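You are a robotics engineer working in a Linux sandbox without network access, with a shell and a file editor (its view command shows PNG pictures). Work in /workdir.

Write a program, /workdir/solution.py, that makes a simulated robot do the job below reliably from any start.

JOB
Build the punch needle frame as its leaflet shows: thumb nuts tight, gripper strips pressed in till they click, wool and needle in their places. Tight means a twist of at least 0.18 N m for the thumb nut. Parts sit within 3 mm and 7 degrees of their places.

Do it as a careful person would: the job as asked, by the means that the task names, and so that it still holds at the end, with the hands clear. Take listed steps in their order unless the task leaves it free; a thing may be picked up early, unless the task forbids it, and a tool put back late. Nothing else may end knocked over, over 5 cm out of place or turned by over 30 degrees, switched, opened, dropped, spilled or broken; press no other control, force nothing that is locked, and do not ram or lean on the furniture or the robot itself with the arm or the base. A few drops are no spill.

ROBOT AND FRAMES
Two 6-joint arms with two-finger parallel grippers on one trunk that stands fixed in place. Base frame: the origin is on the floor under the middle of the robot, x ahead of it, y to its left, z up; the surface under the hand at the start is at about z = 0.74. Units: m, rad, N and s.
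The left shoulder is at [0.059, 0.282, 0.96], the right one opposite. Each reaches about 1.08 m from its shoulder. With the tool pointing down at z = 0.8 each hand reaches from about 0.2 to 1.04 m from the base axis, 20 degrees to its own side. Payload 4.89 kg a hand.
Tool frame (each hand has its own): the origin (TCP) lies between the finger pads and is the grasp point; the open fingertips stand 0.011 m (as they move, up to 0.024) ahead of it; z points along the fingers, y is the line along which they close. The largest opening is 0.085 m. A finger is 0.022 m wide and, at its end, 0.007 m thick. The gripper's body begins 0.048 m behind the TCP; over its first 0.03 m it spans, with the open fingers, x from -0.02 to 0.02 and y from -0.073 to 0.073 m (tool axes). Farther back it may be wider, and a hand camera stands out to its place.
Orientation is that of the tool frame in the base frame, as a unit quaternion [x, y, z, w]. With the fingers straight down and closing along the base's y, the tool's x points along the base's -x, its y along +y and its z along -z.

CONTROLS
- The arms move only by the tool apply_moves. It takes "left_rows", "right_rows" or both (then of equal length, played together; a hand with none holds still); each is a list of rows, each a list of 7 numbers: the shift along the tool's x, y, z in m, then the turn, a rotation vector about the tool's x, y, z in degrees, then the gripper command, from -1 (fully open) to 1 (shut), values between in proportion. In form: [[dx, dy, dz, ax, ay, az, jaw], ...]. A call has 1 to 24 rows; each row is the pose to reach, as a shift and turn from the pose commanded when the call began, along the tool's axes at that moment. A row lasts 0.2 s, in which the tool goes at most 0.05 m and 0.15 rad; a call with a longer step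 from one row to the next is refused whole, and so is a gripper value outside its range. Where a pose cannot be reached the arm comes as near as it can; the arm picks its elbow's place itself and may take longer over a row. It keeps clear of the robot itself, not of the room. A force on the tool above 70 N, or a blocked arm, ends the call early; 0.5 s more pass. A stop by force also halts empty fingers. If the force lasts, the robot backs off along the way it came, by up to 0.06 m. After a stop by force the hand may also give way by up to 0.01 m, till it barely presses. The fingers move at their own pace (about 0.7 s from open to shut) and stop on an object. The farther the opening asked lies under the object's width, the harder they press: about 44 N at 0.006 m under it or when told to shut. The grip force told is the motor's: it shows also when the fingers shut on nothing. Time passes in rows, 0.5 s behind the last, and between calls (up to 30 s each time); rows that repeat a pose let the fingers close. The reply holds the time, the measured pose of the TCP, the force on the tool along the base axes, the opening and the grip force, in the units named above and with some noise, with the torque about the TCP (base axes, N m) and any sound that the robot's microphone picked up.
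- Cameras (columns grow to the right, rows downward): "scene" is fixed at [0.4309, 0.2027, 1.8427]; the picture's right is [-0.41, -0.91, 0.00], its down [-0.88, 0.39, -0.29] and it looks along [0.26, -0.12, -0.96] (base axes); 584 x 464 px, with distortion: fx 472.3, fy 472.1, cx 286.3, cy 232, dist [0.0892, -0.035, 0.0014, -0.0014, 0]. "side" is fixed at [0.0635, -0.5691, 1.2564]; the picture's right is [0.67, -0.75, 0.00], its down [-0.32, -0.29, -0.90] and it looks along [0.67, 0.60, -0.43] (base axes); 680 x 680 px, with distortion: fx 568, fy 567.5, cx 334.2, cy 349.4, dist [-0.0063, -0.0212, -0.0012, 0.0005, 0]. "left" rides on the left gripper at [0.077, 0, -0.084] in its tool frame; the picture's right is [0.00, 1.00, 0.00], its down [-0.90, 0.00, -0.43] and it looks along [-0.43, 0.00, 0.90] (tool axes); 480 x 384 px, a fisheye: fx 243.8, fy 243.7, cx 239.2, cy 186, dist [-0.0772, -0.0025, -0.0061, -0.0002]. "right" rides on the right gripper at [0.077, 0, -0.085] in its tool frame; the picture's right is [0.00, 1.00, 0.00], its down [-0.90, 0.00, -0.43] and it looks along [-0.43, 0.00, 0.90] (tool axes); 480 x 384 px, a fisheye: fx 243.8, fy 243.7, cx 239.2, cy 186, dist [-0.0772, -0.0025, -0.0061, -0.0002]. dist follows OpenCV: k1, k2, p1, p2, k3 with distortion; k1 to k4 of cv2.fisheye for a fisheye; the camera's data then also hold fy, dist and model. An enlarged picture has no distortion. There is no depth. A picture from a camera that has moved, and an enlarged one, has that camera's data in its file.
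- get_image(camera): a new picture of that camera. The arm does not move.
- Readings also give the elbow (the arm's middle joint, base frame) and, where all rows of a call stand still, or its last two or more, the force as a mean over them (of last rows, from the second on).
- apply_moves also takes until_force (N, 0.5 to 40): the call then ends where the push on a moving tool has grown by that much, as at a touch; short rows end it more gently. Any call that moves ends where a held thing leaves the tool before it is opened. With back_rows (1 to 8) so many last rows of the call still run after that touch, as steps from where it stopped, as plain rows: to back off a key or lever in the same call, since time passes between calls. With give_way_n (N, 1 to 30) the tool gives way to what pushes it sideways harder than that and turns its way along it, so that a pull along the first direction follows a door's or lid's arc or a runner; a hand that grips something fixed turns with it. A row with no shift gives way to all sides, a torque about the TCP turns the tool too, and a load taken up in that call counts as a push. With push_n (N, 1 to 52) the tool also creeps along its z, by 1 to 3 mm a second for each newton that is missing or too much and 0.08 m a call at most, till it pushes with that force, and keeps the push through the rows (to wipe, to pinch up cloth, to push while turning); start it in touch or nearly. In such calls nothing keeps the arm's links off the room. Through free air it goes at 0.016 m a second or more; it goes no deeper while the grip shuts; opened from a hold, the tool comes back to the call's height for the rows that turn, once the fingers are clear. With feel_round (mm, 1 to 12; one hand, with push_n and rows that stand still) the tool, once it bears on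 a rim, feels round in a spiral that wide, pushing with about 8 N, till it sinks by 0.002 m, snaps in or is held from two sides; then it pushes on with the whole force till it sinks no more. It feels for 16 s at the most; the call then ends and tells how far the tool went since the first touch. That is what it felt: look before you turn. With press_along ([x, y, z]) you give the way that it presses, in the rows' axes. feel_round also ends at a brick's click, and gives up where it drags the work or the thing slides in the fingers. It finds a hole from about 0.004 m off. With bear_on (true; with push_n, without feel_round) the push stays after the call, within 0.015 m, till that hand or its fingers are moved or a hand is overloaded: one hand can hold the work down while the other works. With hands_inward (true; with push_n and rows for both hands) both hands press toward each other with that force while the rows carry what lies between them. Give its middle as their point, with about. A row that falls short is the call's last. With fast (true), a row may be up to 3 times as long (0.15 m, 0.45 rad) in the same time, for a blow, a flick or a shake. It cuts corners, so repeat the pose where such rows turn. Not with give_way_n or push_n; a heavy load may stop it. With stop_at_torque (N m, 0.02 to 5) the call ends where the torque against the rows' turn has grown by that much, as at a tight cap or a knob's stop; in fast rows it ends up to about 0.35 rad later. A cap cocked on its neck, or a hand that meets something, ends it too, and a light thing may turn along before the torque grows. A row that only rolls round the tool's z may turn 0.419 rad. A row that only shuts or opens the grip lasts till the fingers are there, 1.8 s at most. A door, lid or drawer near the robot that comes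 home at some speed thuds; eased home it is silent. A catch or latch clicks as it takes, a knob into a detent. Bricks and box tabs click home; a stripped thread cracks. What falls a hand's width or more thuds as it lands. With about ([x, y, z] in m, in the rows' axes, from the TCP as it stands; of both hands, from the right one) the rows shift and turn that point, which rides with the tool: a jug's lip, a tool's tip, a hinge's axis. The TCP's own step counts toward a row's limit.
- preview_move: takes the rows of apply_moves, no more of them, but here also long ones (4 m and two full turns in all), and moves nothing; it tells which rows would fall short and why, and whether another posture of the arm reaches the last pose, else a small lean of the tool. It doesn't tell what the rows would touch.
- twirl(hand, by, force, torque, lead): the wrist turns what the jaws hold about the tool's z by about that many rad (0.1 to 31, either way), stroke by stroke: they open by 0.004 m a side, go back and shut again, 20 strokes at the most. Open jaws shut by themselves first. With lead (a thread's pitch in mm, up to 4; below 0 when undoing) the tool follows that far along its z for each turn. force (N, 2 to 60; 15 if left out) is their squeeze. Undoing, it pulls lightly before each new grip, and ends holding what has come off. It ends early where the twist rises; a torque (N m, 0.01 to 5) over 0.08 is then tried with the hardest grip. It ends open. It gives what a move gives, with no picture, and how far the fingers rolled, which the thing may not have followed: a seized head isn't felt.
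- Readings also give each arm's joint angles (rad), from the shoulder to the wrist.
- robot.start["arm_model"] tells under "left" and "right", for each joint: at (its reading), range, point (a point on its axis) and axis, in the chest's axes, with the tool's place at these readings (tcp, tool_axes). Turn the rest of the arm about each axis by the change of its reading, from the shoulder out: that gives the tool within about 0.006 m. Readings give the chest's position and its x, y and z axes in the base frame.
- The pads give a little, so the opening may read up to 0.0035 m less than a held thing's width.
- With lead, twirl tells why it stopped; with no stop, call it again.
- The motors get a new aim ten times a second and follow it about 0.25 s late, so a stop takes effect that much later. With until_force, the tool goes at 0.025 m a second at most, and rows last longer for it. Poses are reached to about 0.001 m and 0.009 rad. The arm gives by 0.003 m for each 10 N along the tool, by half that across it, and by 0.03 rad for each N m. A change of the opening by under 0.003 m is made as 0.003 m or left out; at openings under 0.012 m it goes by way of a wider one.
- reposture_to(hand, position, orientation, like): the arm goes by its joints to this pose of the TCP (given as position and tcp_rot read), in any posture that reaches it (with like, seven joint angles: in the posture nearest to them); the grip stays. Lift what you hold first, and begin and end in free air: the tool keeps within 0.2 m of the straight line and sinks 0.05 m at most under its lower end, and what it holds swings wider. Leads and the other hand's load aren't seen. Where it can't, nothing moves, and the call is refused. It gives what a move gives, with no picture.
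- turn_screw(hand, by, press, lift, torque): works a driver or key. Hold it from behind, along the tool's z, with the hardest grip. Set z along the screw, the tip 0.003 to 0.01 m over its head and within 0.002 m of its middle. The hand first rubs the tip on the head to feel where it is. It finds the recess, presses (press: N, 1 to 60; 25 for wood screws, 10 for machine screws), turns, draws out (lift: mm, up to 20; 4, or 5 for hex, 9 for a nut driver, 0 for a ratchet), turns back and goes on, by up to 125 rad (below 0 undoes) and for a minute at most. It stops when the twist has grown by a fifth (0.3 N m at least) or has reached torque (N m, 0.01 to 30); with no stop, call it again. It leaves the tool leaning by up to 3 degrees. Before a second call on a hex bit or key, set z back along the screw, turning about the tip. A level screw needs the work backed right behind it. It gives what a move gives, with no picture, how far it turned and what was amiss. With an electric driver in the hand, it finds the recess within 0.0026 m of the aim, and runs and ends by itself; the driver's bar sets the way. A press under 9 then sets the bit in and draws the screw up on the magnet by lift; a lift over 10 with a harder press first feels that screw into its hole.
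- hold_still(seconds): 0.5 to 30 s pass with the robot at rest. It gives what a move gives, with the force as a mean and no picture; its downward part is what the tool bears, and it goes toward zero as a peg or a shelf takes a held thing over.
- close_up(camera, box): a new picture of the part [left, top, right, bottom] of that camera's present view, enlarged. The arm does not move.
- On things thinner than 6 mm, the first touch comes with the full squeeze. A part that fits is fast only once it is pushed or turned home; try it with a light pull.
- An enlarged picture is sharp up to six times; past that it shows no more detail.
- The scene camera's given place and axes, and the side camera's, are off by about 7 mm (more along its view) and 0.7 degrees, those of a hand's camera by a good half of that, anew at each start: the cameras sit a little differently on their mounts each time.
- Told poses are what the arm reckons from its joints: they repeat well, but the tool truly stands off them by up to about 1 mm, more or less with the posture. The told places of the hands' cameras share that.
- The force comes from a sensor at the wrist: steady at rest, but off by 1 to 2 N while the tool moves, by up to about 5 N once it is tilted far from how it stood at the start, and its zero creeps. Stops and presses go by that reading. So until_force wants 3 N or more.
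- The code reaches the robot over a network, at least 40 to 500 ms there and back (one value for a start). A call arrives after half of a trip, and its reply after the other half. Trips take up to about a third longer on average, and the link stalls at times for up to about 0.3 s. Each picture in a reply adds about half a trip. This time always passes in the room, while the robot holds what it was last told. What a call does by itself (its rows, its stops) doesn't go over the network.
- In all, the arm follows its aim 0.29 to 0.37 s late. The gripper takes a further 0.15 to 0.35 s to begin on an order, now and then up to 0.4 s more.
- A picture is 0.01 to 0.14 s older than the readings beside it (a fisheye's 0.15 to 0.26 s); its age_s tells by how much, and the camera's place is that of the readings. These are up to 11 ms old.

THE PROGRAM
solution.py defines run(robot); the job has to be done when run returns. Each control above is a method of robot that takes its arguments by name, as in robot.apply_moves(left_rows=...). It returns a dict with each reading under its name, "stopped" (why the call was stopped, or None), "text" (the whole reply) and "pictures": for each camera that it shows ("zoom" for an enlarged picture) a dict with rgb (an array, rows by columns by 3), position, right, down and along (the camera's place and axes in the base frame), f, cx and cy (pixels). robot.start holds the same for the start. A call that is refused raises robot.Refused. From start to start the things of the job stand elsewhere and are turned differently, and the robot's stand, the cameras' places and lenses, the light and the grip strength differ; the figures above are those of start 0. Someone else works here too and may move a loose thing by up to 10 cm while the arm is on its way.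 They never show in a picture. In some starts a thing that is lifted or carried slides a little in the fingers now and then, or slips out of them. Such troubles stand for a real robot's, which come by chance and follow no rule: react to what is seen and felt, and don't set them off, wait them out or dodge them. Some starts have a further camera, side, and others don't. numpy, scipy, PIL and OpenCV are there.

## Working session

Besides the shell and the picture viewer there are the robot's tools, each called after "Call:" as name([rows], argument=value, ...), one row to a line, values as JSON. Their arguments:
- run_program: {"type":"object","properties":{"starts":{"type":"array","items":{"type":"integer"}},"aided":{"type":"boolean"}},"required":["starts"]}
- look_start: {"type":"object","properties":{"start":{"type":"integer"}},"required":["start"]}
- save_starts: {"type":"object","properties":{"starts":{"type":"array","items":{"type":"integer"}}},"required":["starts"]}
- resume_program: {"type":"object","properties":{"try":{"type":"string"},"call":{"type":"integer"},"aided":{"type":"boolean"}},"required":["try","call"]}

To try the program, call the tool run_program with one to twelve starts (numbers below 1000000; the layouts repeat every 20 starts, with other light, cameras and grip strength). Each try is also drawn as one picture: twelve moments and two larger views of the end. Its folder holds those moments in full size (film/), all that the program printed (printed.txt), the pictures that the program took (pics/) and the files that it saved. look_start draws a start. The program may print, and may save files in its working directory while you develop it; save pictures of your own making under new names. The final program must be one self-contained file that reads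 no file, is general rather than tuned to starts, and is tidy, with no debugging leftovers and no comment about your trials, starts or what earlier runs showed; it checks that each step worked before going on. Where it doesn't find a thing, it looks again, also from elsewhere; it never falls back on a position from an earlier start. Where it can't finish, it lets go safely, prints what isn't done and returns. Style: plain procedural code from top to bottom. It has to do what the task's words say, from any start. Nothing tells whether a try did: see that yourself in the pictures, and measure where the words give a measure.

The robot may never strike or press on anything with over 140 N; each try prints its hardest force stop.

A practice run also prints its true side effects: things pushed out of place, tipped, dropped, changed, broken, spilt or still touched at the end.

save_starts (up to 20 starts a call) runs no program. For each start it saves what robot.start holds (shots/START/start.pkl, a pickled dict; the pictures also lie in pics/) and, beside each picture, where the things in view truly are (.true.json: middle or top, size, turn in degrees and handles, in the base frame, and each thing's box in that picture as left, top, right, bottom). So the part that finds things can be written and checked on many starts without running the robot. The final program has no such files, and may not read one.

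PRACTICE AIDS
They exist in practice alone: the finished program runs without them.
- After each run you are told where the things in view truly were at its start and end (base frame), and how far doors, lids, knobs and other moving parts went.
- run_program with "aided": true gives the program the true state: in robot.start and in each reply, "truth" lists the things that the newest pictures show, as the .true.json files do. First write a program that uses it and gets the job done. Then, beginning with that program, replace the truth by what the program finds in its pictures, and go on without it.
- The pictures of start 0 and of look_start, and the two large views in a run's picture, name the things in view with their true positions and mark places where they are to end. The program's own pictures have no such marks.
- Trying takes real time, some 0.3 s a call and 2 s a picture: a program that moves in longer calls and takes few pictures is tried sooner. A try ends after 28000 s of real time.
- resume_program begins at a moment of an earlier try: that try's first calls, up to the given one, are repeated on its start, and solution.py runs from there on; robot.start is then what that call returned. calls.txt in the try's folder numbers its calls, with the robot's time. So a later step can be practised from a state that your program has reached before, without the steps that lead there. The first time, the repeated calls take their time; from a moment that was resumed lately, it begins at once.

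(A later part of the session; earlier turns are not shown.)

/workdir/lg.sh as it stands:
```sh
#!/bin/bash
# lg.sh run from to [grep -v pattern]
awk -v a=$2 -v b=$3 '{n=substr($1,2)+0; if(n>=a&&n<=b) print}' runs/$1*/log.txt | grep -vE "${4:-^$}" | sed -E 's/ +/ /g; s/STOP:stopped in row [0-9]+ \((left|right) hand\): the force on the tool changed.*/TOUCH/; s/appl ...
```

View /workdir/runs/026_start105/film.png

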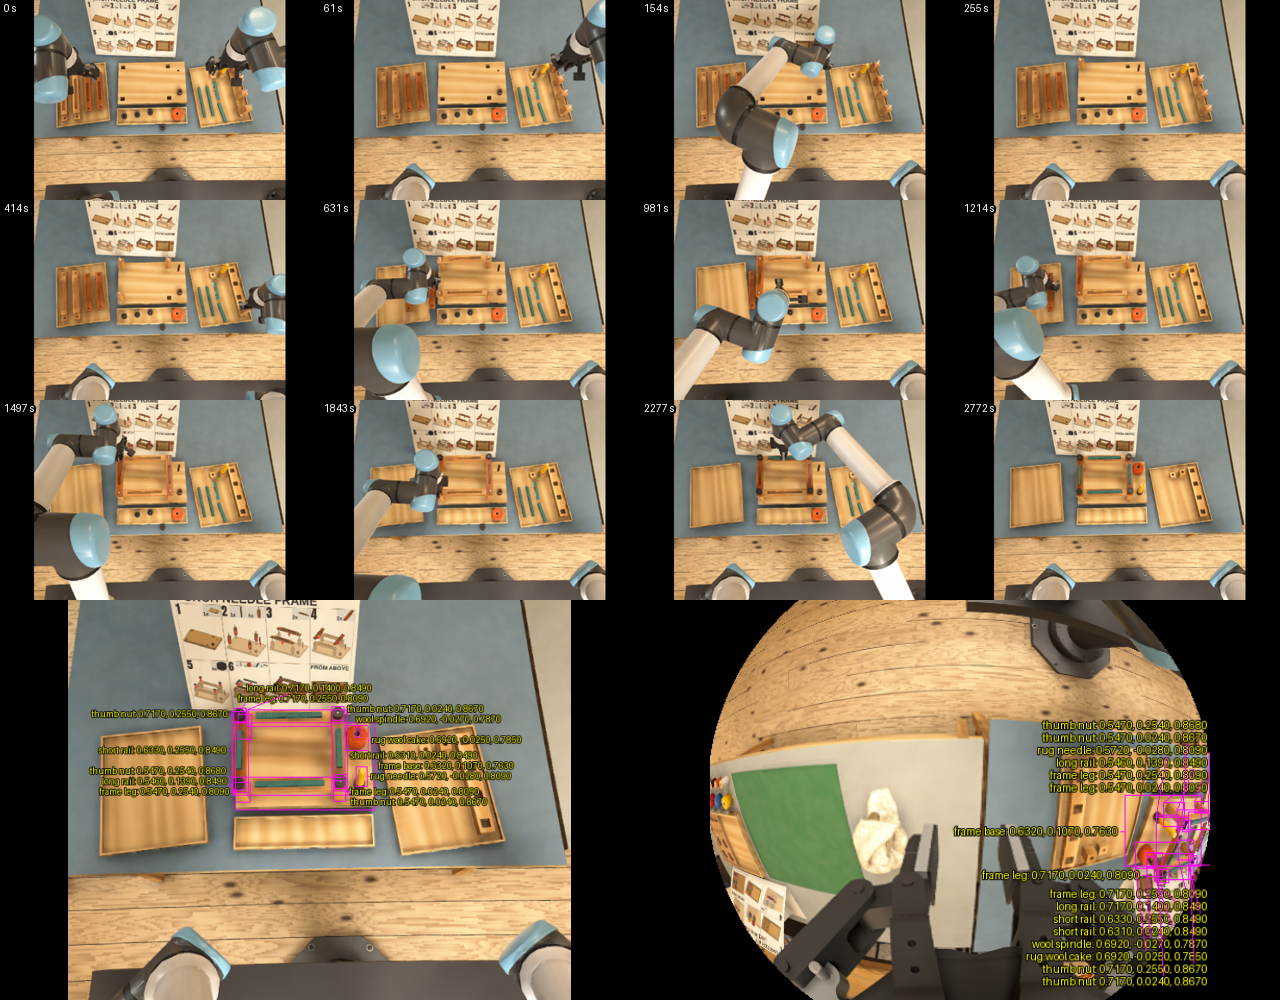

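```bash
cd /workdir && W=210 ./lg.sh 026_start105 683 760 | cut -c1-200 | head -70
```

```text
[685] fit check_base base 0.78 d [-0.9 0.4 0.7] [ 0 0 -2] at [632. 107.1 764.7] 
[685] fit confirm nut 0.79 d [-0.2 -0.2 0.3] [0 0 0] at [717.7 24.8 859.5] 
[685] confirm nut True [1.1 0.3 0.3]
[685] CHECKPOINT 11 2997s
[685] == 11 nut
[689] fit examine nut 0.95 d [ 2.1 0.4 -1.4] [0 0 0] at [467.6 182.2 744.5] 
[689] plan nut left cost 0.00 lean 0 open 39 grasp [-0. -0. 26.6] 1s
[692] fit take_hold nut 0.94 d [-0.3 0.1 -0.1] [0 0 0] at [467.3 182.3 745.9] 
[695] trim [ 0.4 -0. -0.6] [-0. -2. 6.] -> [-0.4 0.2 0.1] [-0. -2. 6.]
[696] . left {'until_force': 5.0} p [467.5 182.4 772.9] F [0.1, -0.7, 0.5] M [0.02, 0.0, -0.03] w 39.2 g 0 
[697] closed w 27.2 g 32 [0.0, -0.3, 0.7]
[698] . left {'until_force': 8} p [466.9 182.6 823. ] F [-0.4, 0.2, -0.6] M [-0.07, -0.08, -0.06] w 26.8 g 30 
[699] fit check_grip nut 0.88 d [-1.5 0.2 -0.1] [0 0 0] at [468.4 182.8 796.5] 
[701] fit check_grip nut 0.60 d [-1.3 0. -0.1] [0 0 0] at [548.5 254.8 903.1] 
[701] fit check_grip nut 0.94 d [ 0.7 -0.1 -2.5] [ 0 -33 0] at [548.1 254.7 905.5] 
[702] fit check_base base 0.85 d [-0.2 -0.7 -0.2] [ 0 0 -2] at [631.8 106.4 763.8] 
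[703] fit take_aim leg 0.89 d [0.8 1.1 0. ] [0 0 0] at [548. 254.7 745.8] 
[706] trim [-0.2 0.9 -0.1] [ 0. -8.5 2.4] -> [-0.4 -0.2 -0.3] [2. 1.5 2.4]
[707] . left {'until_force': 5.0} p [546.3 254.5 894.1] F [-0.6, -0.4, 1.2] M [0.03, -0.08, -0.05] w 26.8 g 31 TOUCH
[709] . left {'until_force': 5.0} p [548.3 254.3 886.8] F [0.0, 0.0, 1.1] M [-0.05, -0.09, -0.05] w 26.8 g 30 TOUCH
[710] fit check_grip nut 0.91 d [-0.1 0.1 -0.1] [0 0 0] at [550. 254.5 862.8] 
[710] tap 5.8 -> -1.4 taps 1 [-0.2 -0. 5.8] [ 2. -0.1 -1.4]
[712] . left {'stop_at_torque': 0.14} p [548.2 256.1 886.5] F [-5.4, -1.5, 0.8] M [-0.25, 0.21, -0.02] w 26.8 g 25 
[715] . left {'stop_at_torque': 0.14} p [548.2 256.3 886.2] F [-3.4, -2.5, 0.5] M [-0.25, 0.13, -0.03] w 26.8 g 26 
[718] . left {'stop_at_torque': 0.14} p [548. 256.5 885.8] F [-3.7, -1.8, 1.0] M [-0.29, 0.31, -0.04] w 26.8 g 26 
[721] . left {'stop_at_torque': 0.14} p [548.3 256.5 885.4] F [-3.3, -2.3, 0.4] M [-0.3, 0.1, -0.01] w 26.8 g 25 
[724] . left {'stop_at_torque': 0.14} p [548.6 256.5 885.1] F [-3.0, -3.0, 0.7] M [-0.19, 0.19, -0.04] w 26.8 g 25 
[727] . left {'stop_at_torque': 0.14} p [548.4 256.6 884.4] F [-3.5, -2.7, 0.9] M [-0.31, 0.07, -0.03] w 26.8 g 26 
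[730] . left {'stop_at_torque': 0.14} p [548.4 256.2 883.9] F [-2.9, -2.8, 0.2] M [-0.23, 0.14, -0.03] w 26.8 g 26 
[733] . left {'stop_at_torque': 0.14} p [548.3 256.6 883.7] F [-3.8, -2.2, 0.8] M [-0.29, 0.14, 0.0] w 26.8 g 26 
[736] . left {'stop_at_torque': 0.14} p [548.4 256.7 883.7] F [-4.6, -2.1, 1.0] M [-0.31, 0.08, -0.03] w 26.8 g 25 
[739] . left {'stop_at_torque': 0.14} p [547.1 255.5 883.7] F [-1.5, -0.7, 0.5] M [-0.01, -0.14, -0.07] w 26.8 g 25 STOP:stopped in row 17 (left hand): the torque grew by the amount asked; the command
[741] . left {} p [548.8 252.9 883.9] F [-4.9, 3.3, 5.5] M [-0.08, -0.1, -0.04] w 27.2 g 25 
[742] . left {} p [548.8 252.9 883.8] F [-8.8, 3.7, 10.9] M [-0.06, 0.16, 0.02] w 27.2 g 25 
[743] . left {} p [548.7 252.8 883.8] F [-9.9, 6.7, 13.9] M [0.09, 0.16, 0.04] w 27.2 g 25 
[744] . left {} p [548.8 252.9 883.8] F [-14.9, 7.3, 19.2] M [0.12, -0.01, 0.13] w 27.2 g 26 
[745] . left {} p [548.9 252.9 883.8] F [-14.4, 7.5, 21.3] M [0.12, 0.21, 0.1] w 27.2 g 26 
[746] . left {} p [549. 252.9 883.7] F [-17.0, 10.4, 26.1] M [0.12, -0.05, 0.17] w 27.2 g 26 
[747] . left {} p [548.9 252.9 883.7] F [-17.1, 10.2, 26.5] M [0.1, -0.03, 0.15] w 27.2 g 26 
[748] . left {} p [549.1 253.1 883.7] F [-17.0, 9.6, 26.6] M [0.11, -0.04, 0.11] w 27.2 g 26 
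[749] . left {} p [549. 253. 883.7] F [-15.0, 9.9, 27.9] M [0.12, -0.05, 0.13] w 27.2 g 26 
[750] . left {} p [548.9 253.1 883.6] F [-13.6, 10.0, 32.7] M [0.11, -0.19, 0.18] w 27.2 g 26 
[751] . left {} p [548.9 253.2 883.5] F [-13.7, 10.2, 32.3] M [0.09, -0.22, 0.22] w 26.8 g 25 
[752] . left {} p [548.9 253.3 883.5] F [-13.4, 10.1, 32.2] M [0.11, -0.19, 0.23] w 26.8 g 26 
[753] . left {} p [548.8 253.4 883.5] F [-14.1, 10.7, 32.9] M [-0.11, -0.36, 0.32] w 26.8 g 25 
[753] tight [-0.11, -0.36, 0.32] [-14.1, 10.7, 32.9] calls 43
[759] fit check_base base 0.80 d [ 0.8 -0.5 0.4] [0 1 1] at [632.6 105.8 764.4] 
[759] fit confirm nut 0.88 d [-0.5 -0. 0.5] [0 0 0] at [548.2 254. 859.5] 
[759] confirm nut True [1.1 0.5 0.6]
[759] CHECKPOINT 12 3790s
[759] == 12 nut
```

```bash
cd /workdir && W=210 ./lg.sh 026_start105 608 684 | cut -c1-200 | grep -v "stop_at_torque.*g 4[0-9] *$" | head -60; cat runs/026_start105/printed.txt | tail -5
```

```text
[613] fit check_base base 0.74 d [0.1 0.5 0.1] [ 1 0 -7] at [630.8 107.6 764.1] 
[613] fit confirm nut 0.84 d [-1.3 -0.2 -0. ] [0 0 0] at [717. 255. 858.7] 
[613] confirm nut True [1. 0. 0.5]
[613] CHECKPOINT 10 2350s
[613] == 10 nut
[617] fit examine nut 0.90 d [ 0.8 0.9 -0.3] [0 0 0] at [476.9 119.3 745.7] 
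[617] plan nut left cost 0.56 lean 15 open 39 grasp [ 0. 5.1 29. ] 1s
[620] fit take_hold nut 0.87 d [ 0.6 -0.3 -0. ] [0 0 0] at [477.5 119. 746. ] 
[622] trim [-0.4 -0.1 1. ] [-1.7 -1. -3.7] -> [-0.3 -0. -0.1] [-1.9 -1. -1.7]
[623] . left {'until_force': 5.0} p [472.4 118.7 774.9] F [0.3, -0.4, 0.2] M [0.03, 0.04, 0.02] w 39.2 g 0 
[624] closed w 27.2 g 28 [0.4, -0.6, 0.5]
[625] . left {'until_force': 8} p [472.8 118.8 824.7] F [0.6, -0.9, 0.3] M [0.1, 0.08, 0.02] w 27.2 g 29 
[626] fit check_grip nut 0.86 d [-0.6 0.3 -0.1] [0 0 0] at [478.5 119.1 796. ] 
[628] fit check_grip nut 0.99 d [-0.3 0.2 -0. ] [0 0 0] at [715.2 24.3 902.9] 
[629] fit check_base base 0.83 d [ 2.1 -0.9 0.1] [0 0 5] at [632.9 106.7 764.1] 
[630] fit take_aim leg 0.93 d [1. 1. 0.] [0 0 0] at [719. 24.8 746. ] 
[633] trim [-0. 0.3 0.8] [ 0.9 -2.5 -4.3] -> [ 0.4 -0.7 -0.5] [2.1 5.9 4.1]
[634] . left {'until_force': 5.0} p [714.4 26.7 893.8] F [-0.7, 0.5, 1.3] M [-0.09, -0.07, 0.0] w 27.2 g 29 TOUCH
[635] fit check_grip nut 0.97 d [ 0.3 -0.1 0. ] [0 0 0] at [719.3 24.2 865. ] 
[635] tap 0.7 -> 0.6 taps 0 [ 0.6 -0.6 0.6] [ 0.3 -0.5 0.5]
[637] . left {'stop_at_torque': 0.14} p [721.4 30.1 892.8] F [-3.2, 3.4, -0.5] M [-0.05, 0.2, -0.03] w 26.8 g 26 
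[640] . left {'stop_at_torque': 0.14} p [721.5 30.2 892.6] F [-3.8, 3.8, -0.5] M [0.05, 0.18, -0.02] w 27.2 g 26 
[643] . left {'stop_at_torque': 0.14} p [721.4 29.7 892.7] F [-4.4, 3.4, 1.0] M [0.0, 0.16, 0.0] w 27.2 g 32 
[646] . left {'stop_at_torque': 0.14} p [721.1 29.6 892.1] F [-3.1, 3.2, 0.0] M [-0.04, 0.11, -0.01] w 27.2 g 29 
[649] . left {'stop_at_torque': 0.14} p [720.9 29.9 892. ] F [-3.1, 3.8, 0.3] M [0.05, 0.15, -0.03] w 27.2 g 26 
[652] . left {'stop_at_torque': 0.14} p [721.1 30.4 891.6] F [-3.5, 2.8, 0.0] M [-0.08, 0.04, 0.01] w 27.2 g 26 
[655] . left {'stop_at_torque': 0.14} p [720.9 30. 890.8] F [-3.0, 3.3, -0.5] M [-0.09, 0.14, -0.01] w 27.2 g 32 
[658] . left {'stop_at_torque': 0.14} p [720.8 29.7 889.9] F [-3.3, 3.8, -0.2] M [-0.01, 0.14, -0.02] w 27.2 g 32 
[661] . left {'stop_at_torque': 0.14} p [720.8 29.8 889.7] F [-3.6, 4.1, -0.1] M [-0.04, 0.07, 0.0] w 27.2 g 26 
[664] . left {'stop_at_torque': 0.14} p [720.9 30.2 889.3] F [-3.2, 4.1, -0.5] M [-0.07, 0.16, -0.01] w 27.2 g 32 
[667] . left {'stop_at_torque': 0.14} p [721.2 30. 888.2] F [-3.2, 0.4, -0.6] M [-0.2, 0.1, 0.0] w 27.2 g 32 
[670] . left {'stop_at_torque': 0.14} p [721.1 29.9 887.6] F [-4.0, 1.1, -0.5] M [-0.13, 0.06, 0.08] w 27.2 g 32 
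[673] . left {'stop_at_torque': 0.14} p [716. 20.2 888.3] F [-0.6, -0.5, 0.4] M [0.01, 0.04, -0.12] w 27.2 g 25 STOP:stopped in row 3 (left hand): the torque grew by the amount asked; the commanded po
[679] tight [0.15, -0.03, 0.27] [-0.5, 3.5, 1.4] calls 44
[264] Setback: the short rail has slipped out.
[285] Setback: the fingertips did not find what they were to slide.
[305] Setback: the fingertips did not find what they were to slide.
[1096] DONE 19 5472s
```

```bash
cd /workdir; W=190 ./lg.sh 026_start111 460 645 "until_force.: 5.0. p .* TOUCH" | cut -c1-190 | head -70
```

```text
[463] fit examine nut 0.90 d [ 1.4 0.6 -0.1] [0 0 0] at [510.8 229.4 745.8] 
[463] plan nut left cost 0.00 lean 0 open 39 grasp [-0. -0. 26.6] 1s
[466] fit take_hold nut 0.93 d [ 0. 0.1 -0.2] [0 0 0] at [510.8 229.6 745.8] 
[468] trim [-1.2 -0.1 1.1] [-6. 6. 4.] -> [-0. -0.4 0. ] [-0. -2. 4.]
[469] . left {'until_force': 5.0} p [510.9 229.3 772.2] F [0.1, -0.5, 0.9] M [0.05, 0.02, 0.0] w 39.2 g 0 
[470] closed w 28.0 g 40 [-0.1, -0.6, 1.0]
[471] . left {'until_force': 8} p [510.6 229.3 822.1] F [0.3, -0.6, 1.0] M [0.08, 0.06, -0.01] w 16.8 g 0 STOP:stopped in row 11 (left hand): the held thing left the tool; the commanded pose
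[471] ! the nut has slipped out
[471] Setback: the nut has slipped out.
[472] . left {'until_force': 8} p [510.2 229.5 909.8] F [-0.1, -0.4, 0.6] M [0.06, 0.01, -0.03] w 19.9 g 0 
[474] fit check_base base 0.85 d [-0.7 -2.3 -0.3] [ 0 -1 0] at [689.4 202.8 763.7] 
[477] fit relocate wide tray 1.00 d [0. 0. 0.2] [0 0 0] at [ 613.5 -126.2 740.7] 
[480] fit relocate narrow tray 0.96 d [ 0. -0. -0.1] [0 0 0] at [510.6 209.1 739.7] 
[482] fit relocate wide tray 1.00 d [0. 0. 0.2] [0 0 0] at [652.3 580.3 740.7] 
[482] == 11 nut
[486] fit examine nut 0.00 d [-0.2 -0.2 -0. ] [0 0 0] at [510.7 229.2 746. ] 
[486] fit examine nut 0.00 d [-0.4 -0.1 -0.1] [0 0 0] at [510.4 229.3 745.9] 
[486] fit reconsider nut 0.79 d [ 0. -0. -0.] [0 0 0] at [508.9 268.7 760.6] 
[490] fit examine nut 0.81 d [-0.6 -0.3 0.6] [0 0 0] at [508.3 268.3 761.2] 
[490] plan nut right pass cost 2.91 lean 0 open 39 grasp [ 0. 0. -12.6] 8s
[495] fit take_hold nut 0.89 d [-0.5 1. -0.1] [0 0 0] at [507.9 269.3 761.9] 
[498] trim [ 1. -0.2 -0.1] [-0.8 -4.4 -1.9] -> [-0.5 -0.2 -0.3] [-0.8 -4.4 -1.9]
[499] . right {'until_force': 5.0} p [507.5 269.1 773.9] F [0.7, 0.7, 0.9] M [-0.13, 0.11, 0.01] w 38.1 g 0 
[500] closed w 27.2 g 40 [-0.2, 0.9, 0.5]
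[501] . right {'until_force': 8} p [507.8 269.4 824.2] F [0.2, 0.2, 0.7] M [-0.06, 0.01, 0.0] w 27.2 g 41 
[502] fit check_grip nut 0.55 d [-1.1 0.5 -0.1] [0 0 0] at [508.4 270.4 811.6] 
[502] fit check_grip nut 0.57 d [-0.2 0.6 0.1] [0 0 0] at [508.3 271. 811.6] 
[504] fit check_grip nut 0.69 d [-0.8 0.2 -0.1] [0 0 0] at [528. 41.8 957.7] 
[504] fit check_grip nut 0.68 d [ 0.1 0. -0.2] [ 0 -3 0] at [527.8 41.7 957.8] 
[509] trim [-0.6 -0.3 -0.3] [ 0.3 3.6 -4.9] -> [ 0.4 0.3 -0.3] [ 0.3 3.6 -4.9]
[510] . left {'until_force': 5.0} p [538.8 68. 960. ] F [-0.9, -2.5, 1.5] M [0.33, -0.05, -0.04] w 38.9 g 0 
[511] closed w 27.2 g 41 [-4.0, -0.4, 2.3]
[515] fit check_grip nut 0.49 d [0.4 0.2 0. ] [0 0 0] at [527.6 41.5 957.2] 
[515] fit check_grip nut 0.99 d [0.2 1.1 0.1] [0 2 0] at [528.6 41.1 957. ] 
[518] fit check_grip nut 0.99 d [-0.7 -0.6 -0. ] [0 0 0] at [603. 347.6 902.2] 
[519] fit check_base base 0.96 d [-1.3 -0.7 -0.1] [0 0 4] at [688. 202.1 763.9] 
[520] fit take_aim leg 0.00 d [0. 0. 0.] [0 0 0] at [600. 347.3 745.9] 
[523] trim [ 0.1 -0.1 -0.6] [-0.8 0.3 0. ] -> [-0.1 -0.1 0.4] [-0.8 0.3 0. ]
[524] . left {'until_force': 5.0} p [609.7 346.7 899.8] F [0.8, -0.7, 2.7] M [0.08, 0.05, -0.04] w 27.2 g 41 TOUCH
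[526] . left {'until_force': 5.0} p [609.6 347.9 899.7] F [0.3, -1.0, 2.4] M [0.13, -0.03, -0.06] w 27.2 g 41 TOUCH
[528] . left {'until_force': 5.0} p [608.3 346.4 899.5] F [0.7, 0.4, 2.1] M [-0.04, 0.01, 0.03] w 27.2 g 41 TOUCH
[530] . left {'until_force': 5.0} p [610.9 347.2 899.6] F [0.0, -0.3, 2.6] M [0.04, -0.1, -0.01] w 27.2 g 41 TOUCH
[532] . left {'until_force': 5.0} p [609.9 345.1 899.4] F [0.6, -0.4, 3.5] M [0.04, 0.0, -0.02] w 27.2 g 41 TOUCH
[534] . left {'until_force': 5.0} p [609. 347.6 899.5] F [0.3, -0.9, 1.9] M [0.11, -0.04, -0.05] w 27.2 g 41 TOUCH
[536] . left {'until_force': 5.0} p [610.3 346.1 899.5] F [1.1, -0.2, 2.3] M [0.02, 0.08, -0.01] w 27.2 g 40 TOUCH
[538] . left {'until_force': 5.0} p [608.9 346.3 899.4] F [0.7, -0.6, 2.1] M [0.1, 0.03, -0.05] w 27.2 g 41 TOUCH
[540] . left {'until_force': 5.0} p [610.3 347.5 899.2] F [0.4, 0.1, 2.2] M [-0.01, -0.07, 0.0] w 27.2 g 41 TOUCH
[542] . left {'until_force': 5.0} p [608.2 348.2 899.3] F [-0.4, -0.9, 1.7] M [0.13, -0.12, -0.06] w 27.2 g 41 TOUCH
[544] . left {'until_force': 5.0} p [608.5 344.7 899.2] F [0.4, -0.8, 2.5] M [0.11, -0.03, -0.05] w 27.2 g 41 TOUCH
[546] . left {'until_force': 5.0} p [611.3 345.9 899.6] F [-0.1, -0.6, 1.8] M [0.1, -0.11, -0.04] w 27.2 g 40 TOUCH
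[548] . left {'until_force': 5.0} p [610.1 349. 899.2] F [0.3, -0.2, 2.2] M [0.04, -0.09, -0.01] w 27.2 g 40 TOUCH
[550] . left {'until_force': 5.0} p [608.5 347.7 899.3] F [-0.2, -0.5, 1.8] M [0.08, -0.06, -0.04] w 27.2 g 41 TOUCH
[552] . left {'until_force': 5.0} p [610.4 348.3 899.1] F [0.5, -0.4, 1.3] M [0.07, -0.02, -0.03] w 27.2 g 41 TOUCH
[554] . left {'until_force': 5.0} p [609.6 344.6 899.3] F [0.3, -0.8, 1.9] M [0.11, -0.03, -0.06] w 27.2 g 41 TOUCH
[556] . left {'until_force': 5.0} p [607.4 347.1 899.2] F [0.1, -0.7, 2.2] M [0.1, -0.05, -0.04] w 27.2 g 41 TOUCH
[557] fit check_grip nut 0.89 d [-0.1 -0.1 -0. ] [0 0 0] at [597.8 347.5 872. ] 
[557] tap 8.3 -> 7.6 taps 16 [-0. -0.1 8.3] [-2.2 0.2 7.6]
[558] . left {'until_force': 8} p [607.3 347.4 911.7] F [0.0, -0.5, 2.0] M [0.1, -0.11, -0.04] w 27.2 g 40 
[560] fit check_grip nut 0.99 d [ 0.1 -0.1 0. ] [0 0 0] at [600.5 347.4 902.7] 
[561] fit check_base base 0.95 d [ 0.3 -0.4 -0.1] [ 0 0 -2] at [688.3 201.7 763.9] 
[562] fit take_aim leg 0.00 d [0. 0. 0.] [0 0 0] at [600.7 347.1 745.9] 
[565] trim [ 0.1 0.2 -0.4] [-0.7 0.4 2.4] -> [0.2 0.4 0.5] [-0.7 0.4 2.4]
[566] . left {'until_force': 5.0} p [610.3 347. 899.2] F [0.4, -0.7, 2.6] M [0.11, -0.04, -0.04] w 27.2 g 40 TOUCH
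[568] . left {'until_force': 5.0} p [610.7 345.5 899.2] F [0.3, -0.8, 1.9] M [0.12, -0.06, -0.06] w 27.2 g 41 TOUCH
[570] . left {'until_force': 5.0} p [609.6 346.9 899.3] F [0.3, -0.9, 3.1] M [0.1, -0.04, -0.05] w 27.2 g 41 TOUCH
[572] . left {'until_force': 5.0} p [611. 346.9 899.2] F [-0.2, -0.3, 3.4] M [0.05, -0.11, -0.01] w 27.2 g 41 TOUCH
[574] . left {'until_force': 5.0} p [610.1 347.6 899.2] F [0.2, -0.5, 2.6] M [0.07, -0.11, -0.02] w 27.2 g 40 TOUCH
[576] . left {'until_force': 5.0} p [610. 346.1 899.1] F [0.1, -1.0, 2.7] M [0.13, -0.1, -0.07] w 27.2 g 40 TOUCH
[578] . left {'until_force': 5.0} p [611. 348.4 898.5] F [0.3, -0.3, 1.8] M [0.09, -0.06, -0.05] w 27.2 g 40 TOUCH
[580] . left {'until_force': 5.0} p [611.7 346. 899.1] F [0.6, -0.9, 3.4] M [0.12, 0.01, -0.05] w 27.2 g 40 TOUCH
```

```bash
cd /workdir && W=190 ./lg.sh 026_start111 524 600 | grep TOUCH | cut -c1-140 | head -40
```

```text
[524] . left {'until_force': 5.0} p [609.7 346.7 899.8] F [0.8, -0.7, 2.7] M [0.08, 0.05, -0.04] w 27.2 g 41 TOUCH
[526] . left {'until_force': 5.0} p [609.6 347.9 899.7] F [0.3, -1.0, 2.4] M [0.13, -0.03, -0.06] w 27.2 g 41 TOUCH
[528] . left {'until_force': 5.0} p [608.3 346.4 899.5] F [0.7, 0.4, 2.1] M [-0.04, 0.01, 0.03] w 27.2 g 41 TOUCH
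[530] . left {'until_force': 5.0} p [610.9 347.2 899.6] F [0.0, -0.3, 2.6] M [0.04, -0.1, -0.01] w 27.2 g 41 TOUCH
[532] . left {'until_force': 5.0} p [609.9 345.1 899.4] F [0.6, -0.4, 3.5] M [0.04, 0.0, -0.02] w 27.2 g 41 TOUCH
[534] . left {'until_force': 5.0} p [609. 347.6 899.5] F [0.3, -0.9, 1.9] M [0.11, -0.04, -0.05] w 27.2 g 41 TOUCH
[536] . left {'until_force': 5.0} p [610.3 346.1 899.5] F [1.1, -0.2, 2.3] M [0.02, 0.08, -0.01] w 27.2 g 40 TOUCH
[538] . left {'until_force': 5.0} p [608.9 346.3 899.4] F [0.7, -0.6, 2.1] M [0.1, 0.03, -0.05] w 27.2 g 41 TOUCH
[540] . left {'until_force': 5.0} p [610.3 347.5 899.2] F [0.4, 0.1, 2.2] M [-0.01, -0.07, 0.0] w 27.2 g 41 TOUCH
[542] . left {'until_force': 5.0} p [608.2 348.2 899.3] F [-0.4, -0.9, 1.7] M [0.13, -0.12, -0.06] w 27.2 g 41 TOUCH
[544] . left {'until_force': 5.0} p [608.5 344.7 899.2] F [0.4, -0.8, 2.5] M [0.11, -0.03, -0.05] w 27.2 g 41 TOUCH
[546] . left {'until_force': 5.0} p [611.3 345.9 899.6] F [-0.1, -0.6, 1.8] M [0.1, -0.11, -0.04] w 27.2 g 40 TOUCH
[548] . left {'until_force': 5.0} p [610.1 349. 899.2] F [0.3, -0.2, 2.2] M [0.04, -0.09, -0.01] w 27.2 g 40 TOUCH
[550] . left {'until_force': 5.0} p [608.5 347.7 899.3] F [-0.2, -0.5, 1.8] M [0.08, -0.06, -0.04] w 27.2 g 41 TOUCH
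[552] . left {'until_force': 5.0} p [610.4 348.3 899.1] F [0.5, -0.4, 1.3] M [0.07, -0.02, -0.03] w 27.2 g 41 TOUCH
[554] . left {'until_force': 5.0} p [609.6 344.6 899.3] F [0.3, -0.8, 1.9] M [0.11, -0.03, -0.06] w 27.2 g 41 TOUCH
[556] . left {'until_force': 5.0} p [607.4 347.1 899.2] F [0.1, -0.7, 2.2] M [0.1, -0.05, -0.04] w 27.2 g 41 TOUCH
[566] . left {'until_force': 5.0} p [610.3 347. 899.2] F [0.4, -0.7, 2.6] M [0.11, -0.04, -0.04] w 27.2 g 40 TOUCH
[568] . left {'until_force': 5.0} p [610.7 345.5 899.2] F [0.3, -0.8, 1.9] M [0.12, -0.06, -0.06] w 27.2 g 41 TOUCH
[570] . left {'until_force': 5.0} p [609.6 346.9 899.3] F [0.3, -0.9, 3.1] M [0.1, -0.04, -0.05] w 27.2 g 41 TOUCH
[572] . left {'until_force': 5.0} p [611. 346.9 899.2] F [-0.2, -0.3, 3.4] M [0.05, -0.11, -0.01] w 27.2 g 41 TOUCH
[574] . left {'until_force': 5.0} p [610.1 347.6 899.2] F [0.2, -0.5, 2.6] M [0.07, -0.11, -0.02] w 27.2 g 40 TOUCH
[576] . left {'until_force': 5.0} p [610. 346.1 899.1] F [0.1, -1.0, 2.7] M [0.13, -0.1, -0.07] w 27.2 g 40 TOUCH
[578] . left {'until_force': 5.0} p [611. 348.4 898.5] F [0.3, -0.3, 1.8] M [0.09, -0.06, -0.05] w 27.2 g 40 TOUCH
[580] . left {'until_force': 5.0} p [611.7 346. 899.1] F [0.6, -0.9, 3.4] M [0.12, 0.01, -0.05] w 27.2 g 40 TOUCH
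[582] . left {'until_force': 5.0} p [608.6 346.3 899.2] F [0.2, -0.5, 2.3] M [0.08, -0.09, -0.03] w 27.2 g 41 TOUCH
[584] . left {'until_force': 5.0} p [609.2 347.8 899. ] F [0.7, -0.4, 2.2] M [0.08, -0.02, -0.04] w 27.2 g 40 TOUCH
[586] . left {'until_force': 5.0} p [611.8 347.7 898.3] F [0.4, -1.0, 1.7] M [0.16, -0.04, -0.07] w 27.2 g 40 TOUCH
[588] . left {'until_force': 5.0} p [610.1 344.9 899. ] F [0.6, -0.8, 3.4] M [0.11, -0.01, -0.05] w 27.2 g 40 TOUCH
[590] . left {'until_force': 5.0} p [609.2 348. 899. ] F [0.1, -0.3, 3.4] M [0.06, -0.05, -0.02] w 27.2 g 41 TOUCH
[592] . left {'until_force': 5.0} p [609.8 345.9 899. ] F [0.2, -0.3, 2.0] M [0.07, -0.06, -0.03] w 27.2 g 41 TOUCH
[594] . left {'until_force': 5.0} p [611.8 346.3 899.1] F [0.3, -0.1, 1.9] M [0.03, -0.04, 0.0] w 27.2 g 41 TOUCH
[596] . left {'until_force': 5.0} p [610.6 349.4 899.2] F [0.4, -0.6, 2.8] M [0.1, -0.07, -0.03] w 27.2 g 41 TOUCH
[598] . left {'until_force': 5.0} p [608.9 345.3 898.9] F [0.4, -0.7, 2.4] M [0.11, -0.02, -0.05] w 27.2 g 41 TOUCH
```

```bash
cd /workdir && W=170 ./lg.sh 026_start103 292 415 "trim|relocate" | cut -c1-170
```

```text
[292] fit check_grip short rail 0.79 d [-0.1 0.4 0.1] [0 0 1] at [663.3 118.5 883.5] 
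[293] fit check_base base 0.79 d [ 1.7 1.3 -0.8] [0 0 1] at [665.6 202.6 763.2] 
[297] . left {'until_force': 5.0} p [664.8 117.9 893. ] F [-0.6, -0.4, 0.2] M [0.05, -0.09, 0.02] w 30.0 g 39 TOUCH
[298] fit check_grip short rail 0.85 d [ 0. -0.3 0.1] [0 0 0] at [665.3 118.8 862.4] 
[299] . left {'push_n': 10, 'feel_round': 3} p [665.2 115.7 893.1] F [-0.9, 1.2, 5.4] M [0.03, -0.25, 0.05] w 30.0 g 38 the left tool went since the first touch: [0.0003,
[301] . left {'until_force': 5.0} p [665.3 115.5 892.9] F [0.1, -0.3, -0.7] M [0.03, 0.01, 0.01] w 30.0 g 39 TOUCH
[302] fit check_grip short rail 0.94 d [-0.1 -0.1 0.1] [0 0 1] at [666. 116.3 862.2] 
[302] lower short rail 24.9 -> 25.0
[303] . left {'until_force': 8} p [664.7 114.7 904. ] F [0.3, -0.5, -1.2] M [0.06, 0.05, 0.0] w 30.0 g 39 
[305] fit check_grip short rail 0.94 d [-0.3 0.2 0.1] [0 0 1] at [664.3 118.9 881.8] 
[306] fit check_base base 0.81 d [ 0.1 -0. -0.7] [0 0 4] at [665.7 202.6 763.3] 
[310] . left {'until_force': 5.0} p [662.8 119.6 869.6] F [-0.1, 0.2, 0.5] M [0.0, -0.07, -0.01] w 30.0 g 39 TOUCH
[311] fit check_grip short rail 0.94 d [ 0.1 -0.3 0. ] [0 0 0] at [663.6 120.1 838.8] 
[311] lower short rail 1.4 -> 1.4
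[317] fit check_base base 0.73 d [-1.2 -0.3 -0.3] [ 0 0 -2] at [664.5 202.3 763.7] 
[317] fit confirm short rail 0.76 d [-1.3 -0.1 0.3] [ 0 0 -3] at [662.5 119.2 838.5] 
[317] confirm short rail True [1.3 0.3 3.3]
[317] CHECKPOINT 8 1122s
[317] == 8 short rail
[321] fit examine short rail 0.77 d [-0.2 1.3 -0.6] [0 0 1] at [625. 495.5 745.4] 
[321] plan short rail left cost 0.01 lean 0 open 42 grasp [-0. 0. 26.4] 0s
[324] fit take_hold short rail 0.91 d [ 0.4 0.1 -0. ] [0 0 0] at [625.3 495.6 746. ] 
[328] . left {'until_force': 5.0} p [624.1 495.2 771.8] F [0.7, -0.6, 0.8] M [0.08, 0.11, 0.03] w 42.3 g 0 
[330] ! the fingers missed the short rail
[330] closed w 42.3 g 0 [0.5, -0.6, 0.0]
[330] Setback: the fingers missed the short rail.
[331] . left {'until_force': 8} p [624.7 495.9 910.4] F [1.1, -0.4, -0.4] M [0.05, 0.17, 0.0] w 42.3 g 0 
[333] fit check_base base 0.82 d [-0.4 -0.6 0.1] [0 0 3] at [664.2 201.7 764.1] 
[341] == 8 short rail
[347] fit examine short rail 0.80 d [0.1 0.6 0. ] [ 0 0 -1] at [570.7 555.1 746. ] 
[347] plan short rail left cost 0.01 lean 0 open 42 grasp [-0. 0. 30.4] 0s
[350] fit take_hold short rail 0.94 d [ 0.1 -0.2 -0.1] [0 0 1] at [570.8 555. 745.9] 
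[353] . left {'until_force': 5.0} p [571.2 555.4 776.5] F [0.0, 0.0, -0.2] M [0.01, 0.02, 0.02] w 42.3 g 0 
[354] closed w 30.0 g 39 [0.0, -0.2, 0.0]
[355] . left {'until_force': 8} p [570.8 555.1 827. ] F [-0.6, 0.2, -1.2] M [-0.05, -0.07, -0.01] w 30.0 g 39 
[356] fit check_grip short rail 0.93 d [0.1 0.7 0.1] [0 0 2] at [570.8 555.8 796.5] 
[358] fit check_grip short rail 0.95 d [-0.1 0. 0. ] [0 0 0] at [666.3 349.5 882.9] 
[359] fit check_base base 0.67 d [-0.1 1. 0.2] [ 0 0 -2] at [664. 202.7 764.2] 
[363] . left {'until_force': 5.0} p [666.1 348.9 875. ] F [-1.0, -0.5, -0.2] M [0.07, -0.14, -0.01] w 30.0 g 38 TOUCH
[364] fit check_grip short rail 0.59 d [ 0.6 0.1 -0. ] [0 0 0] at [665.8 349.8 844.5] 
[364] fit check_grip short rail 0.93 d [-0.5 -0. -0.1] [ 0 53 3] at [665.8 349.8 844.6] 
[365] . left {'push_n': 10, 'feel_round': 3} p [664.2 349.5 874.6] F [1.4, 0.1, 6.0] M [0.01, 0.0, -0.24] w 30.0 g 39 the left tool went since the first touch: [-0.0018, 
[367] . left {'until_force': 5.0} p [664.2 349.6 874.6] F [0.6, -0.6, 0.5] M [0.03, 0.15, 0.0] w 30.0 g 39 TOUCH
[368] fit check_grip short rail 0.88 d [ 0.3 -0.2 -0.1] [0 0 0] at [663.5 350.4 844.3] 
[368] lower short rail 6.8 -> 10.3
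[374] fit check_base base 0.79 d [-0.6 -0.9 0.9] [ 0 0 -1] at [663.4 201.8 764.9] 
[374] fit confirm short rail 0.72 d [-1.5 1.4 1.7] [ 0 0 -6] at [663.2 350.2 841.1] 
[374] fit confirm short rail 0.82 d [ 0.1 -0.1 3.5] [-42 32 -2] at [663. 349.7 844.6] 
[374] ! the short rail does not sit in its place
[374] confirm short rail False [ 1.9 9. 53.4]
[374] Setback: the short rail does not sit in its place.
[376] fit check_base base 0.75 d [1.2 0.6 0.2] [0 0 3] at [664.6 202.4 764.2] 
[384] == 8 short rail
[388] fit examine short rail 0.77 d [ 0.5 0.6 -0.1] [0 0 4] at [663.5 350.4 844.5] 
[388] plan short rail left cost 0.05 lean 3 open 42 grasp [-0. 0. 26.4] 0s
[391] fit take_hold short rail 0.88 d [-0.3 -0. -0.1] [0 0 2] at [663.3 350.3 844.5] 
[395] . left {'until_force': 5.0} p [663.7 351.6 870.3] F [0.4, 0.5, -0.2] M [-0.08, 0.06, 0.02] w 42.3 g 0 
[396] closed w 30.0 g 39 [0.3, 0.1, -0.1]
[397] . left {'until_force': 8} p [663.6 351.7 920. ] F [-0.5, -0.4, -1.3] M [0.02, -0.05, 0.0] w 30.0 g 39 
[398] fit check_grip short rail 0.79 d [-0.9 0.6 -0.1] [0 0 0] at [663.7 351.1 893.7] 
[400] fit check_grip short rail 0.89 d [-0.1 0.1 -0. ] [0 1 1] at [665.2 349.8 882.8] 
[401] fit check_base base 0.67 d [-0.2 1.3 -0.2] [0 0 2] at [664.4 203.7 763.8] 
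[405] . left {'until_force': 5.0} p [664.1 350.3 871.5] F [0.3, -0.3, -1.0] M [0.04, 0.06, 0.02] w 30.0 g 39 TOUCH
[406] fit check_grip short rail 0.73 d [0.2 0.3 0. ] [0 0 0] at [664.8 351.2 845.2] 
[406] fit check_grip short rail 0.89 d [-0.4 0.1 -0.4] [ 0 32 3] at [664.9 351.3 845.6] 
[407] . left {'push_n': 10, 'feel_round': 3} p [664. 351.3 864.4] F [-0.2, -0.2, 0.1] M [-0.01, -0.03, 0.01] w 30.0 g 39 STOP:stopped in row 5 (left hand): it sank and be
[408] . left {'until_force': 5.0} p [664.1 351.3 864.4] F [0.1, -0.5, 0.9] M [0.02, 0.12, 0.04] w 30.0 g 39 TOUCH
[409] fit check_grip short rail 0.93 d [-0. 0.2 -0.1] [0 0 0] at [666. 352.4 838.6] 
[409] lower short rail 7.5 -> 0.6
[415] fit check_base base 0.80 d [-1. -1.9 1.1] [ 0 0 -2] at [663.4 201.8 765.1] 
[415] fit confirm short rail 0.78 d [0.3 2.3 0.2] [ 0 0 -8] at [664.7 351.1 839.9] 
[415] confirm short rail True [2.3 0.2 8.5]
[415] CHECKPOINT 9 1440s
[415] == 9 nut
```

```bash
cd /workdir && W=170 ./lg.sh 026_start105 258 420 "trim|relocate" | cut -c1-170 | head -90
```

```text
[260] . left {'until_force': 5.0} p [592.8 368.5 776.2] F [0.2, 0.2, -0.2] M [-0.06, 0.0, -0.01] w 41.6 g 0 
[261] closed w 30.0 g 30 [-0.3, -0.2, 1.7]
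[262] . left {'until_force': 8} p [592.7 368.2 826.4] F [0.4, 0.4, -1.0] M [-0.08, 0.02, -0.04] w 30.0 g 29 
[263] fit check_grip short rail 0.85 d [-0.7 0.3 -0. ] [0 0 1] at [593.3 368.4 796. ] 
[264] . left {} p [604.7 265. 926.5] F [0.1, 0.6, -0.5] M [-0.11, 0.0, -0.03] w 23.2 g 0 STOP:stopped in row 12 (left hand): the held thing left the tool; the commanded p
[264] ! the short rail has slipped out
[264] Setback: the short rail has slipped out.
[266] fit check_base base 0.91 d [-0.1 0.9 -0.4] [0 0 0] at [632.4 107. 763.6] 
[274] == 7 short rail
[280] fit examine short rail 0.93 d [-0.4 0.3 -0.3] [ 0 0 -1] at [600.2 309.2 739.8] 
[284] . left {'until_force': 4} p [600.4 309. 778.3] F [0.6, 0.3, 0.7] M [-0.07, 0.01, -0.01] w 0.0 g 24 
[285] ! the fingertips did not find what they were to slide
[285] Setback: the fingertips did not find what they were to slide.
[286] . left {'until_force': 8} p [600.3 309.1 909.2] F [0.1, 0.2, -0.6] M [-0.06, -0.02, -0.04] w 0.0 g 24 
[288] fit check_base base 0.90 d [ 0.2 0.2 -0.1] [0 0 0] at [632.6 107.2 763.9] 
[296] == 7 short rail
[300] fit examine short rail 0.95 d [0.2 0.1 0. ] [0 0 1] at [600.4 309.3 740. ] 
[304] . left {'until_force': 4} p [600.1 309.2 778.4] F [-0.3, -0.1, 1.2] M [-0.02, 0.01, -0.02] w 0.0 g 24 
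[305] ! the fingertips did not find what they were to slide
[305] Setback: the fingertips did not find what they were to slide.
[306] . left {'until_force': 8} p [600.2 309.1 910. ] F [0.2, -0.2, -0.4] M [0.0, -0.01, -0.04] w 0.0 g 24 
[308] fit check_base base 0.91 d [-0.1 -0.1 -0. ] [0 0 0] at [632.5 107.2 764. ] 
[316] == 7 short rail
[320] fit examine short rail 0.85 d [0.3 0.7 0.2] [0 0 0] at [586.4 425.7 746.1] 
[320] plan short rail left cost 0.00 lean 0 open 42 grasp [-0. 0. 30.4] 0s
[323] fit take_hold short rail 0.91 d [-0. 0.1 -0.1] [0 0 0] at [586.3 425.8 745.9] 
[325] . left {'until_force': 5.0} p [586.9 426. 776.4] F [-0.1, -0.1, 0.0] M [-0.02, -0.05, -0.01] w 42.0 g 0 
[326] closed w 30.0 g 29 [-0.2, -0.3, -0.2]
[327] . left {'until_force': 8} p [586.2 425.7 825.9] F [0.4, 0.1, -1.4] M [-0.04, 0.01, -0.04] w 30.0 g 29 
[328] fit check_grip short rail 0.83 d [ 0.1 -0.2 0.1] [0 0 0] at [586.2 425.5 795.5] 
[330] fit check_grip short rail 0.98 d [0.4 0.2 0. ] [0 0 0] at [631.7 253.7 882.1] 
[331] fit check_base base 0.88 d [-0.7 -0.2 0.1] [ 0 0 -2] at [631.8 107. 764.1] 
[334] . left {'until_force': 5.0} p [632.6 254. 888.6] F [0.0, 0.5, -1.0] M [-0.08, -0.01, -0.04] w 30.0 g 29 TOUCH
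[335] fit check_grip short rail 0.73 d [-0.1 0.2 -0. ] [0 0 1] at [632.3 254.2 858.2] 
[335] fit check_grip short rail 0.99 d [-0.3 0. -0.2] [ 0 32 4] at [632.3 254.3 858.4] 
[336] . left {'push_n': 10, 'feel_round': 3} p [630.7 255. 874.6] F [-0.8, -0.1, 1.7] M [-0.02, -0.15, -0.04] w 30.0 g 29 STOP:stopped in row 5 (left hand): it sank and b
[337] . left {'until_force': 5.0} p [631.2 255. 874.7] F [0.1, -0.2, 0.6] M [-0.03, 0.04, -0.01] w 30.0 g 29 TOUCH
[338] fit check_grip short rail 0.85 d [-0.1 -0.2 -0. ] [0 0 0] at [633.4 255. 844.5] 
[339] . left {'push_n': 10, 'feel_round': 3} p [631.7 256. 868.8] F [0.8, 0.0, 0.4] M [-0.07, -0.06, -0.06] w 30.0 g 29 STOP:stopped in row 5 (left hand): it sank and bea
[340] . left {'until_force': 5.0} p [631.8 255.9 868.8] F [0.3, 0.3, 0.4] M [-0.08, -0.09, -0.05] w 30.0 g 29 TOUCH
[341] fit check_grip short rail 0.98 d [ 0.4 -0. -0. ] [0 0 0] at [632.5 255.7 838.6] 
[341] lower short rail 19.8 -> 1.7
[347] fit check_base base 0.81 d [-0.7 -0.2 0.1] [0 0 1] at [631.1 106.8 764.1] 
[347] fit confirm short rail 0.92 d [0.4 1.6 0.5] [ 0 0 -3] at [631.6 255.5 839.1] 
[347] confirm short rail True [1.7 0.5 3.2]
[347] CHECKPOINT 8 1122s
[347] == 8 short rail
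[353] fit examine short rail 0.11 d [-3. 0.5 -0.2] [ 0 0 14] at [672. 246.8 797.2] 
[353] fit examine short rail 0.12 d [-2.9 0.5 -1.1] [-2 1 15] at [672.2 246.8 796.3] 
[361] fit examine short rail 0.00 d [-1.3 -0.6 -0.1] [ 0 0 34] at [535.9 153. 797.5] 
[361] fit examine short rail 0.12 d [7.5 8.1 3.6] [-38 47 20] at [544.5 161.5 801.5] 
[371] fit examine short rail 0.18 d [-0.1 4.7 0.2] [ 0 0 19] at [589.7 840.7 755.2] 
[371] fit examine short rail 0.18 d [-0.3 4.4 0.8] [13 -8 14] at [589.5 840.5 755.7] 
[377] fit examine short rail 0.27 d [ 4. 0.3 -0.6] [ 0 0 -30] at [386.7 825.9 754.3] 
[377] fit examine short rail 0.39 d [ 6. 6.8 -3.3] [-104 -3 3] at [388.8 832.8 751.7] 
[386] fit examine short rail 0.10 d [-5.5 9.2 0.1] [ 0 0 25] at [ 529.6 -293.3 792.9] 
[386] fit examine short rail 0.12 d [-7.9 10.9 -6.8] [-27 -41 -2] at [ 526.8 -291.3 786. ] 
[397] fit examine short rail 0.05 d [-2.8 2.5 -0. ] [ 0 0 -33] at [607.6 269.8 779. ] 
[397] fit examine short rail 0.16 d [-6.1 6.3 7.8] [ 84 -68 29] at [603.7 273.6 787.6] 
[403] fit examine short rail 0.00 d [ 0.4 -0.7 0.1] [ 0 0 -10] at [652.5 244.8 779.1] 
[403] fit examine short rail 0.15 d [ 0.3 19.9 2.5] [-98 -9 7] at [652.6 265.4 782.5] 
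[409] fit examine short rail 0.17 d [-6.9 4.4 -1.6] [ 0 -1 3] at [531.9 177.8 777.4] 
[409] fit examine short rail 0.19 d [-6.6 -0.4 -2.1] [ -2 -31 3] at [532.2 172.9 777.2] 
[415] fit examine short rail 0.26 d [ 1.7 0.9 -1.1] [ 0 0 -1] at [590.6 302. 773.1] 
[415] fit examine short rail 0.38 d [ 2.6 -6.6 1.1] [-1 10 0] at [591.5 294.5 775.4] 
```

```bash
cd /workdir && W=170 ./lg.sh 026_start105 416 535 "trim|relocate" | cut -c1-150 | grep -v "examine short rail 0.[0-3]" | head -60; grep -n "CHECKPOINT [789]" runs/026_start105/log.txt
```

```text
[453] fit examine short rail 0.96 d [-0.1 -0.1 -0.4] [0 0 0] at [600.3 309.1 739.6] 
[458] . left {'until_force': 4} p [582. 453.6 769.8] F [-0.3, -0.1, 1.6] M [-0.07, -0.04, -0.01] w 0.0 g 27 TOUCH
[459] . left {'push_n': 22} p [580.8 480.2 769.6] F [-0.1, -11.1, 22.1] M [-0.22, 0.05, -0.03] w 0.0 g 23 
[460] . left {} p [579.9 482.3 769.7] F [1.7, -4.0, 7.7] M [-0.06, -0.07, -0.02] w 0.0 g 23 
[469] == 8 short rail
[473] fit examine short rail 0.99 d [-0. -0.1 -0.1] [0 0 0] at [600.3 309. 739.9] 
[477] . left {'until_force': 4} p [604.7 301.7 784.6] F [0.6, 0.1, 0.8] M [-0.07, -0.02, -0.01] w 0.0 g 26 TOUCH
[478] . left {'push_n': 7} p [585.6 310.5 784.6] F [3.6, -0.8, 6.0] M [-0.04, -0.04, -0.04] w 0.0 g 26 
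[480] == 8 short rail
[484] fit examine short rail 0.89 d [0.6 0. 0.3] [0 0 1] at [580.4 318. 740.3] 
[484] plan short rail left relay cost 1.64 lean 15 open 36 grasp [-70.3 0. 29.7] 3s
[487] fit take_hold short rail 0.89 d [0.2 0.2 0. ] [0 0 0] at [580.6 318.2 740. ] 
[491] . left {'until_force': 5.0} p [510.2 314.8 770.2] F [0.5, -0.4, 0.4] M [0.02, 0.08, 0.0] w 36.0 g 0 
[492] closed w 30.0 g 32 [0.3, -0.1, 1.6]
[493] . left {'until_force': 8} p [510.5 314.8 820.2] F [0.5, -0.5, -0.5] M [0.03, 0.1, -0.01] w 30.0 g 33 
[494] fit check_grip short rail 0.86 d [ 0.2 -0.1 0.1] [0 1 2] at [580.6 318.3 790.4] 
[499] . left {'until_force': 5.0} p [518.4 407.1 776. ] F [0.6, -0.5, 1.0] M [0.0, 0.09, 0.03] w 30.0 g 33 TOUCH
[500] fit check_grip short rail 0.86 d [-0.2 0.2 0.1] [0 1 0] at [588.6 414.3 746.6] 
[500] lower short rail 0.9 -> 0.8
[502] == 8 short rail
[506] fit examine short rail 0.90 d [-0.1 0.1 -0.2] [0 0 0] at [588.5 414.5 746.3] 
[506] plan short rail left cost 0.01 lean 0 open 42 grasp [-0. 0. 30.4] 1s
[509] fit take_hold short rail 0.92 d [ 0.3 0.1 -0. ] [0 0 0] at [588.7 414.6 746. ] 
[513] . left {'until_force': 5.0} p [589.2 414.3 776. ] F [-0.1, 0.2, -0.3] M [-0.05, -0.04, -0.01] w 41.6 g 0 
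[514] closed w 30.0 g 29 [-0.2, 0.0, 0.1]
[515] . left {'until_force': 8} p [588.8 413.8 826.3] F [-0.2, -0.1, -1.5] M [-0.01, -0.06, -0.05] w 30.0 g 29 
[516] fit check_grip short rail 0.84 d [ 0.5 0.1 -0. ] [0 0 2] at [588.4 413.9 795.9] 
[519] fit check_grip short rail 0.97 d [-0. 0.1 -0. ] [0 0 1] at [631.7 23.7 884.1] 
[520] fit check_base base 0.94 d [1.8 0.6 0.1] [0 0 0] at [632.9 107.4 764.1] 
[524] . left {'until_force': 5.0} p [633.7 24.3 877.6] F [-0.1, 0.1, -0.8] M [-0.04, -0.02, -0.04] w 30.0 g 29 TOUCH
[525] fit check_grip short rail 0.68 d [-0.3 -0. -0. ] [0 0 1] at [633.9 24.5 847.3] 
[525] fit check_grip short rail 0.87 d [ 0.5 -0.1 -0.4] [ 0 -47 0] at [633.9 24.4 847.7] 
[526] . left {'push_n': 10, 'feel_round': 3} p [633.2 25.6 868.6] F [-1.5, -2.2, 6.5] M [0.08, -0.16, -0.28] w 30.0 g 29 the left tool went since the 
[528] . left {'until_force': 5.0} p [633.7 26.4 868.5] F [-0.2, -1.4, 1.2] M [-0.03, -0.05, -0.11] w 30.0 g 28 TOUCH
[529] fit check_grip short rail 0.71 d [-0.2 -0.2 -0.1] [0 0 1] at [634. 26.3 838.6] 
[529] fit check_grip short rail 0.94 d [ 0.6 -0. -0.2] [ 0 31 3] at [633.1 26.2 838.8] 
[529] lower short rail 9.7 -> 2.5
[535] fit check_base base 0.89 d [-1.6 -0.7 -0.2] [0 0 3] at [631.3 106.7 763.8] 
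[535] fit confirm short rail 0.94 d [0.7 1.3 0.5] [ 0 0 -5] at [632.2 25. 838.8] 
[535] confirm short rail True [1.5 0.5 4.7]
[535] CHECKPOINT 9 1833s
[535] == 9 nut
153:[249] CHECKPOINT 7 867s
217:[347] CHECKPOINT 8 1122s
294:[535] CHECKPOINT 9 1833s
628:[1096] CHECKPOINT 99 5472s
```

```bash
cd /workdir && python3 dev/show.py 026_start105 278 280 351 353 && echo ok
```

```text
ok
```

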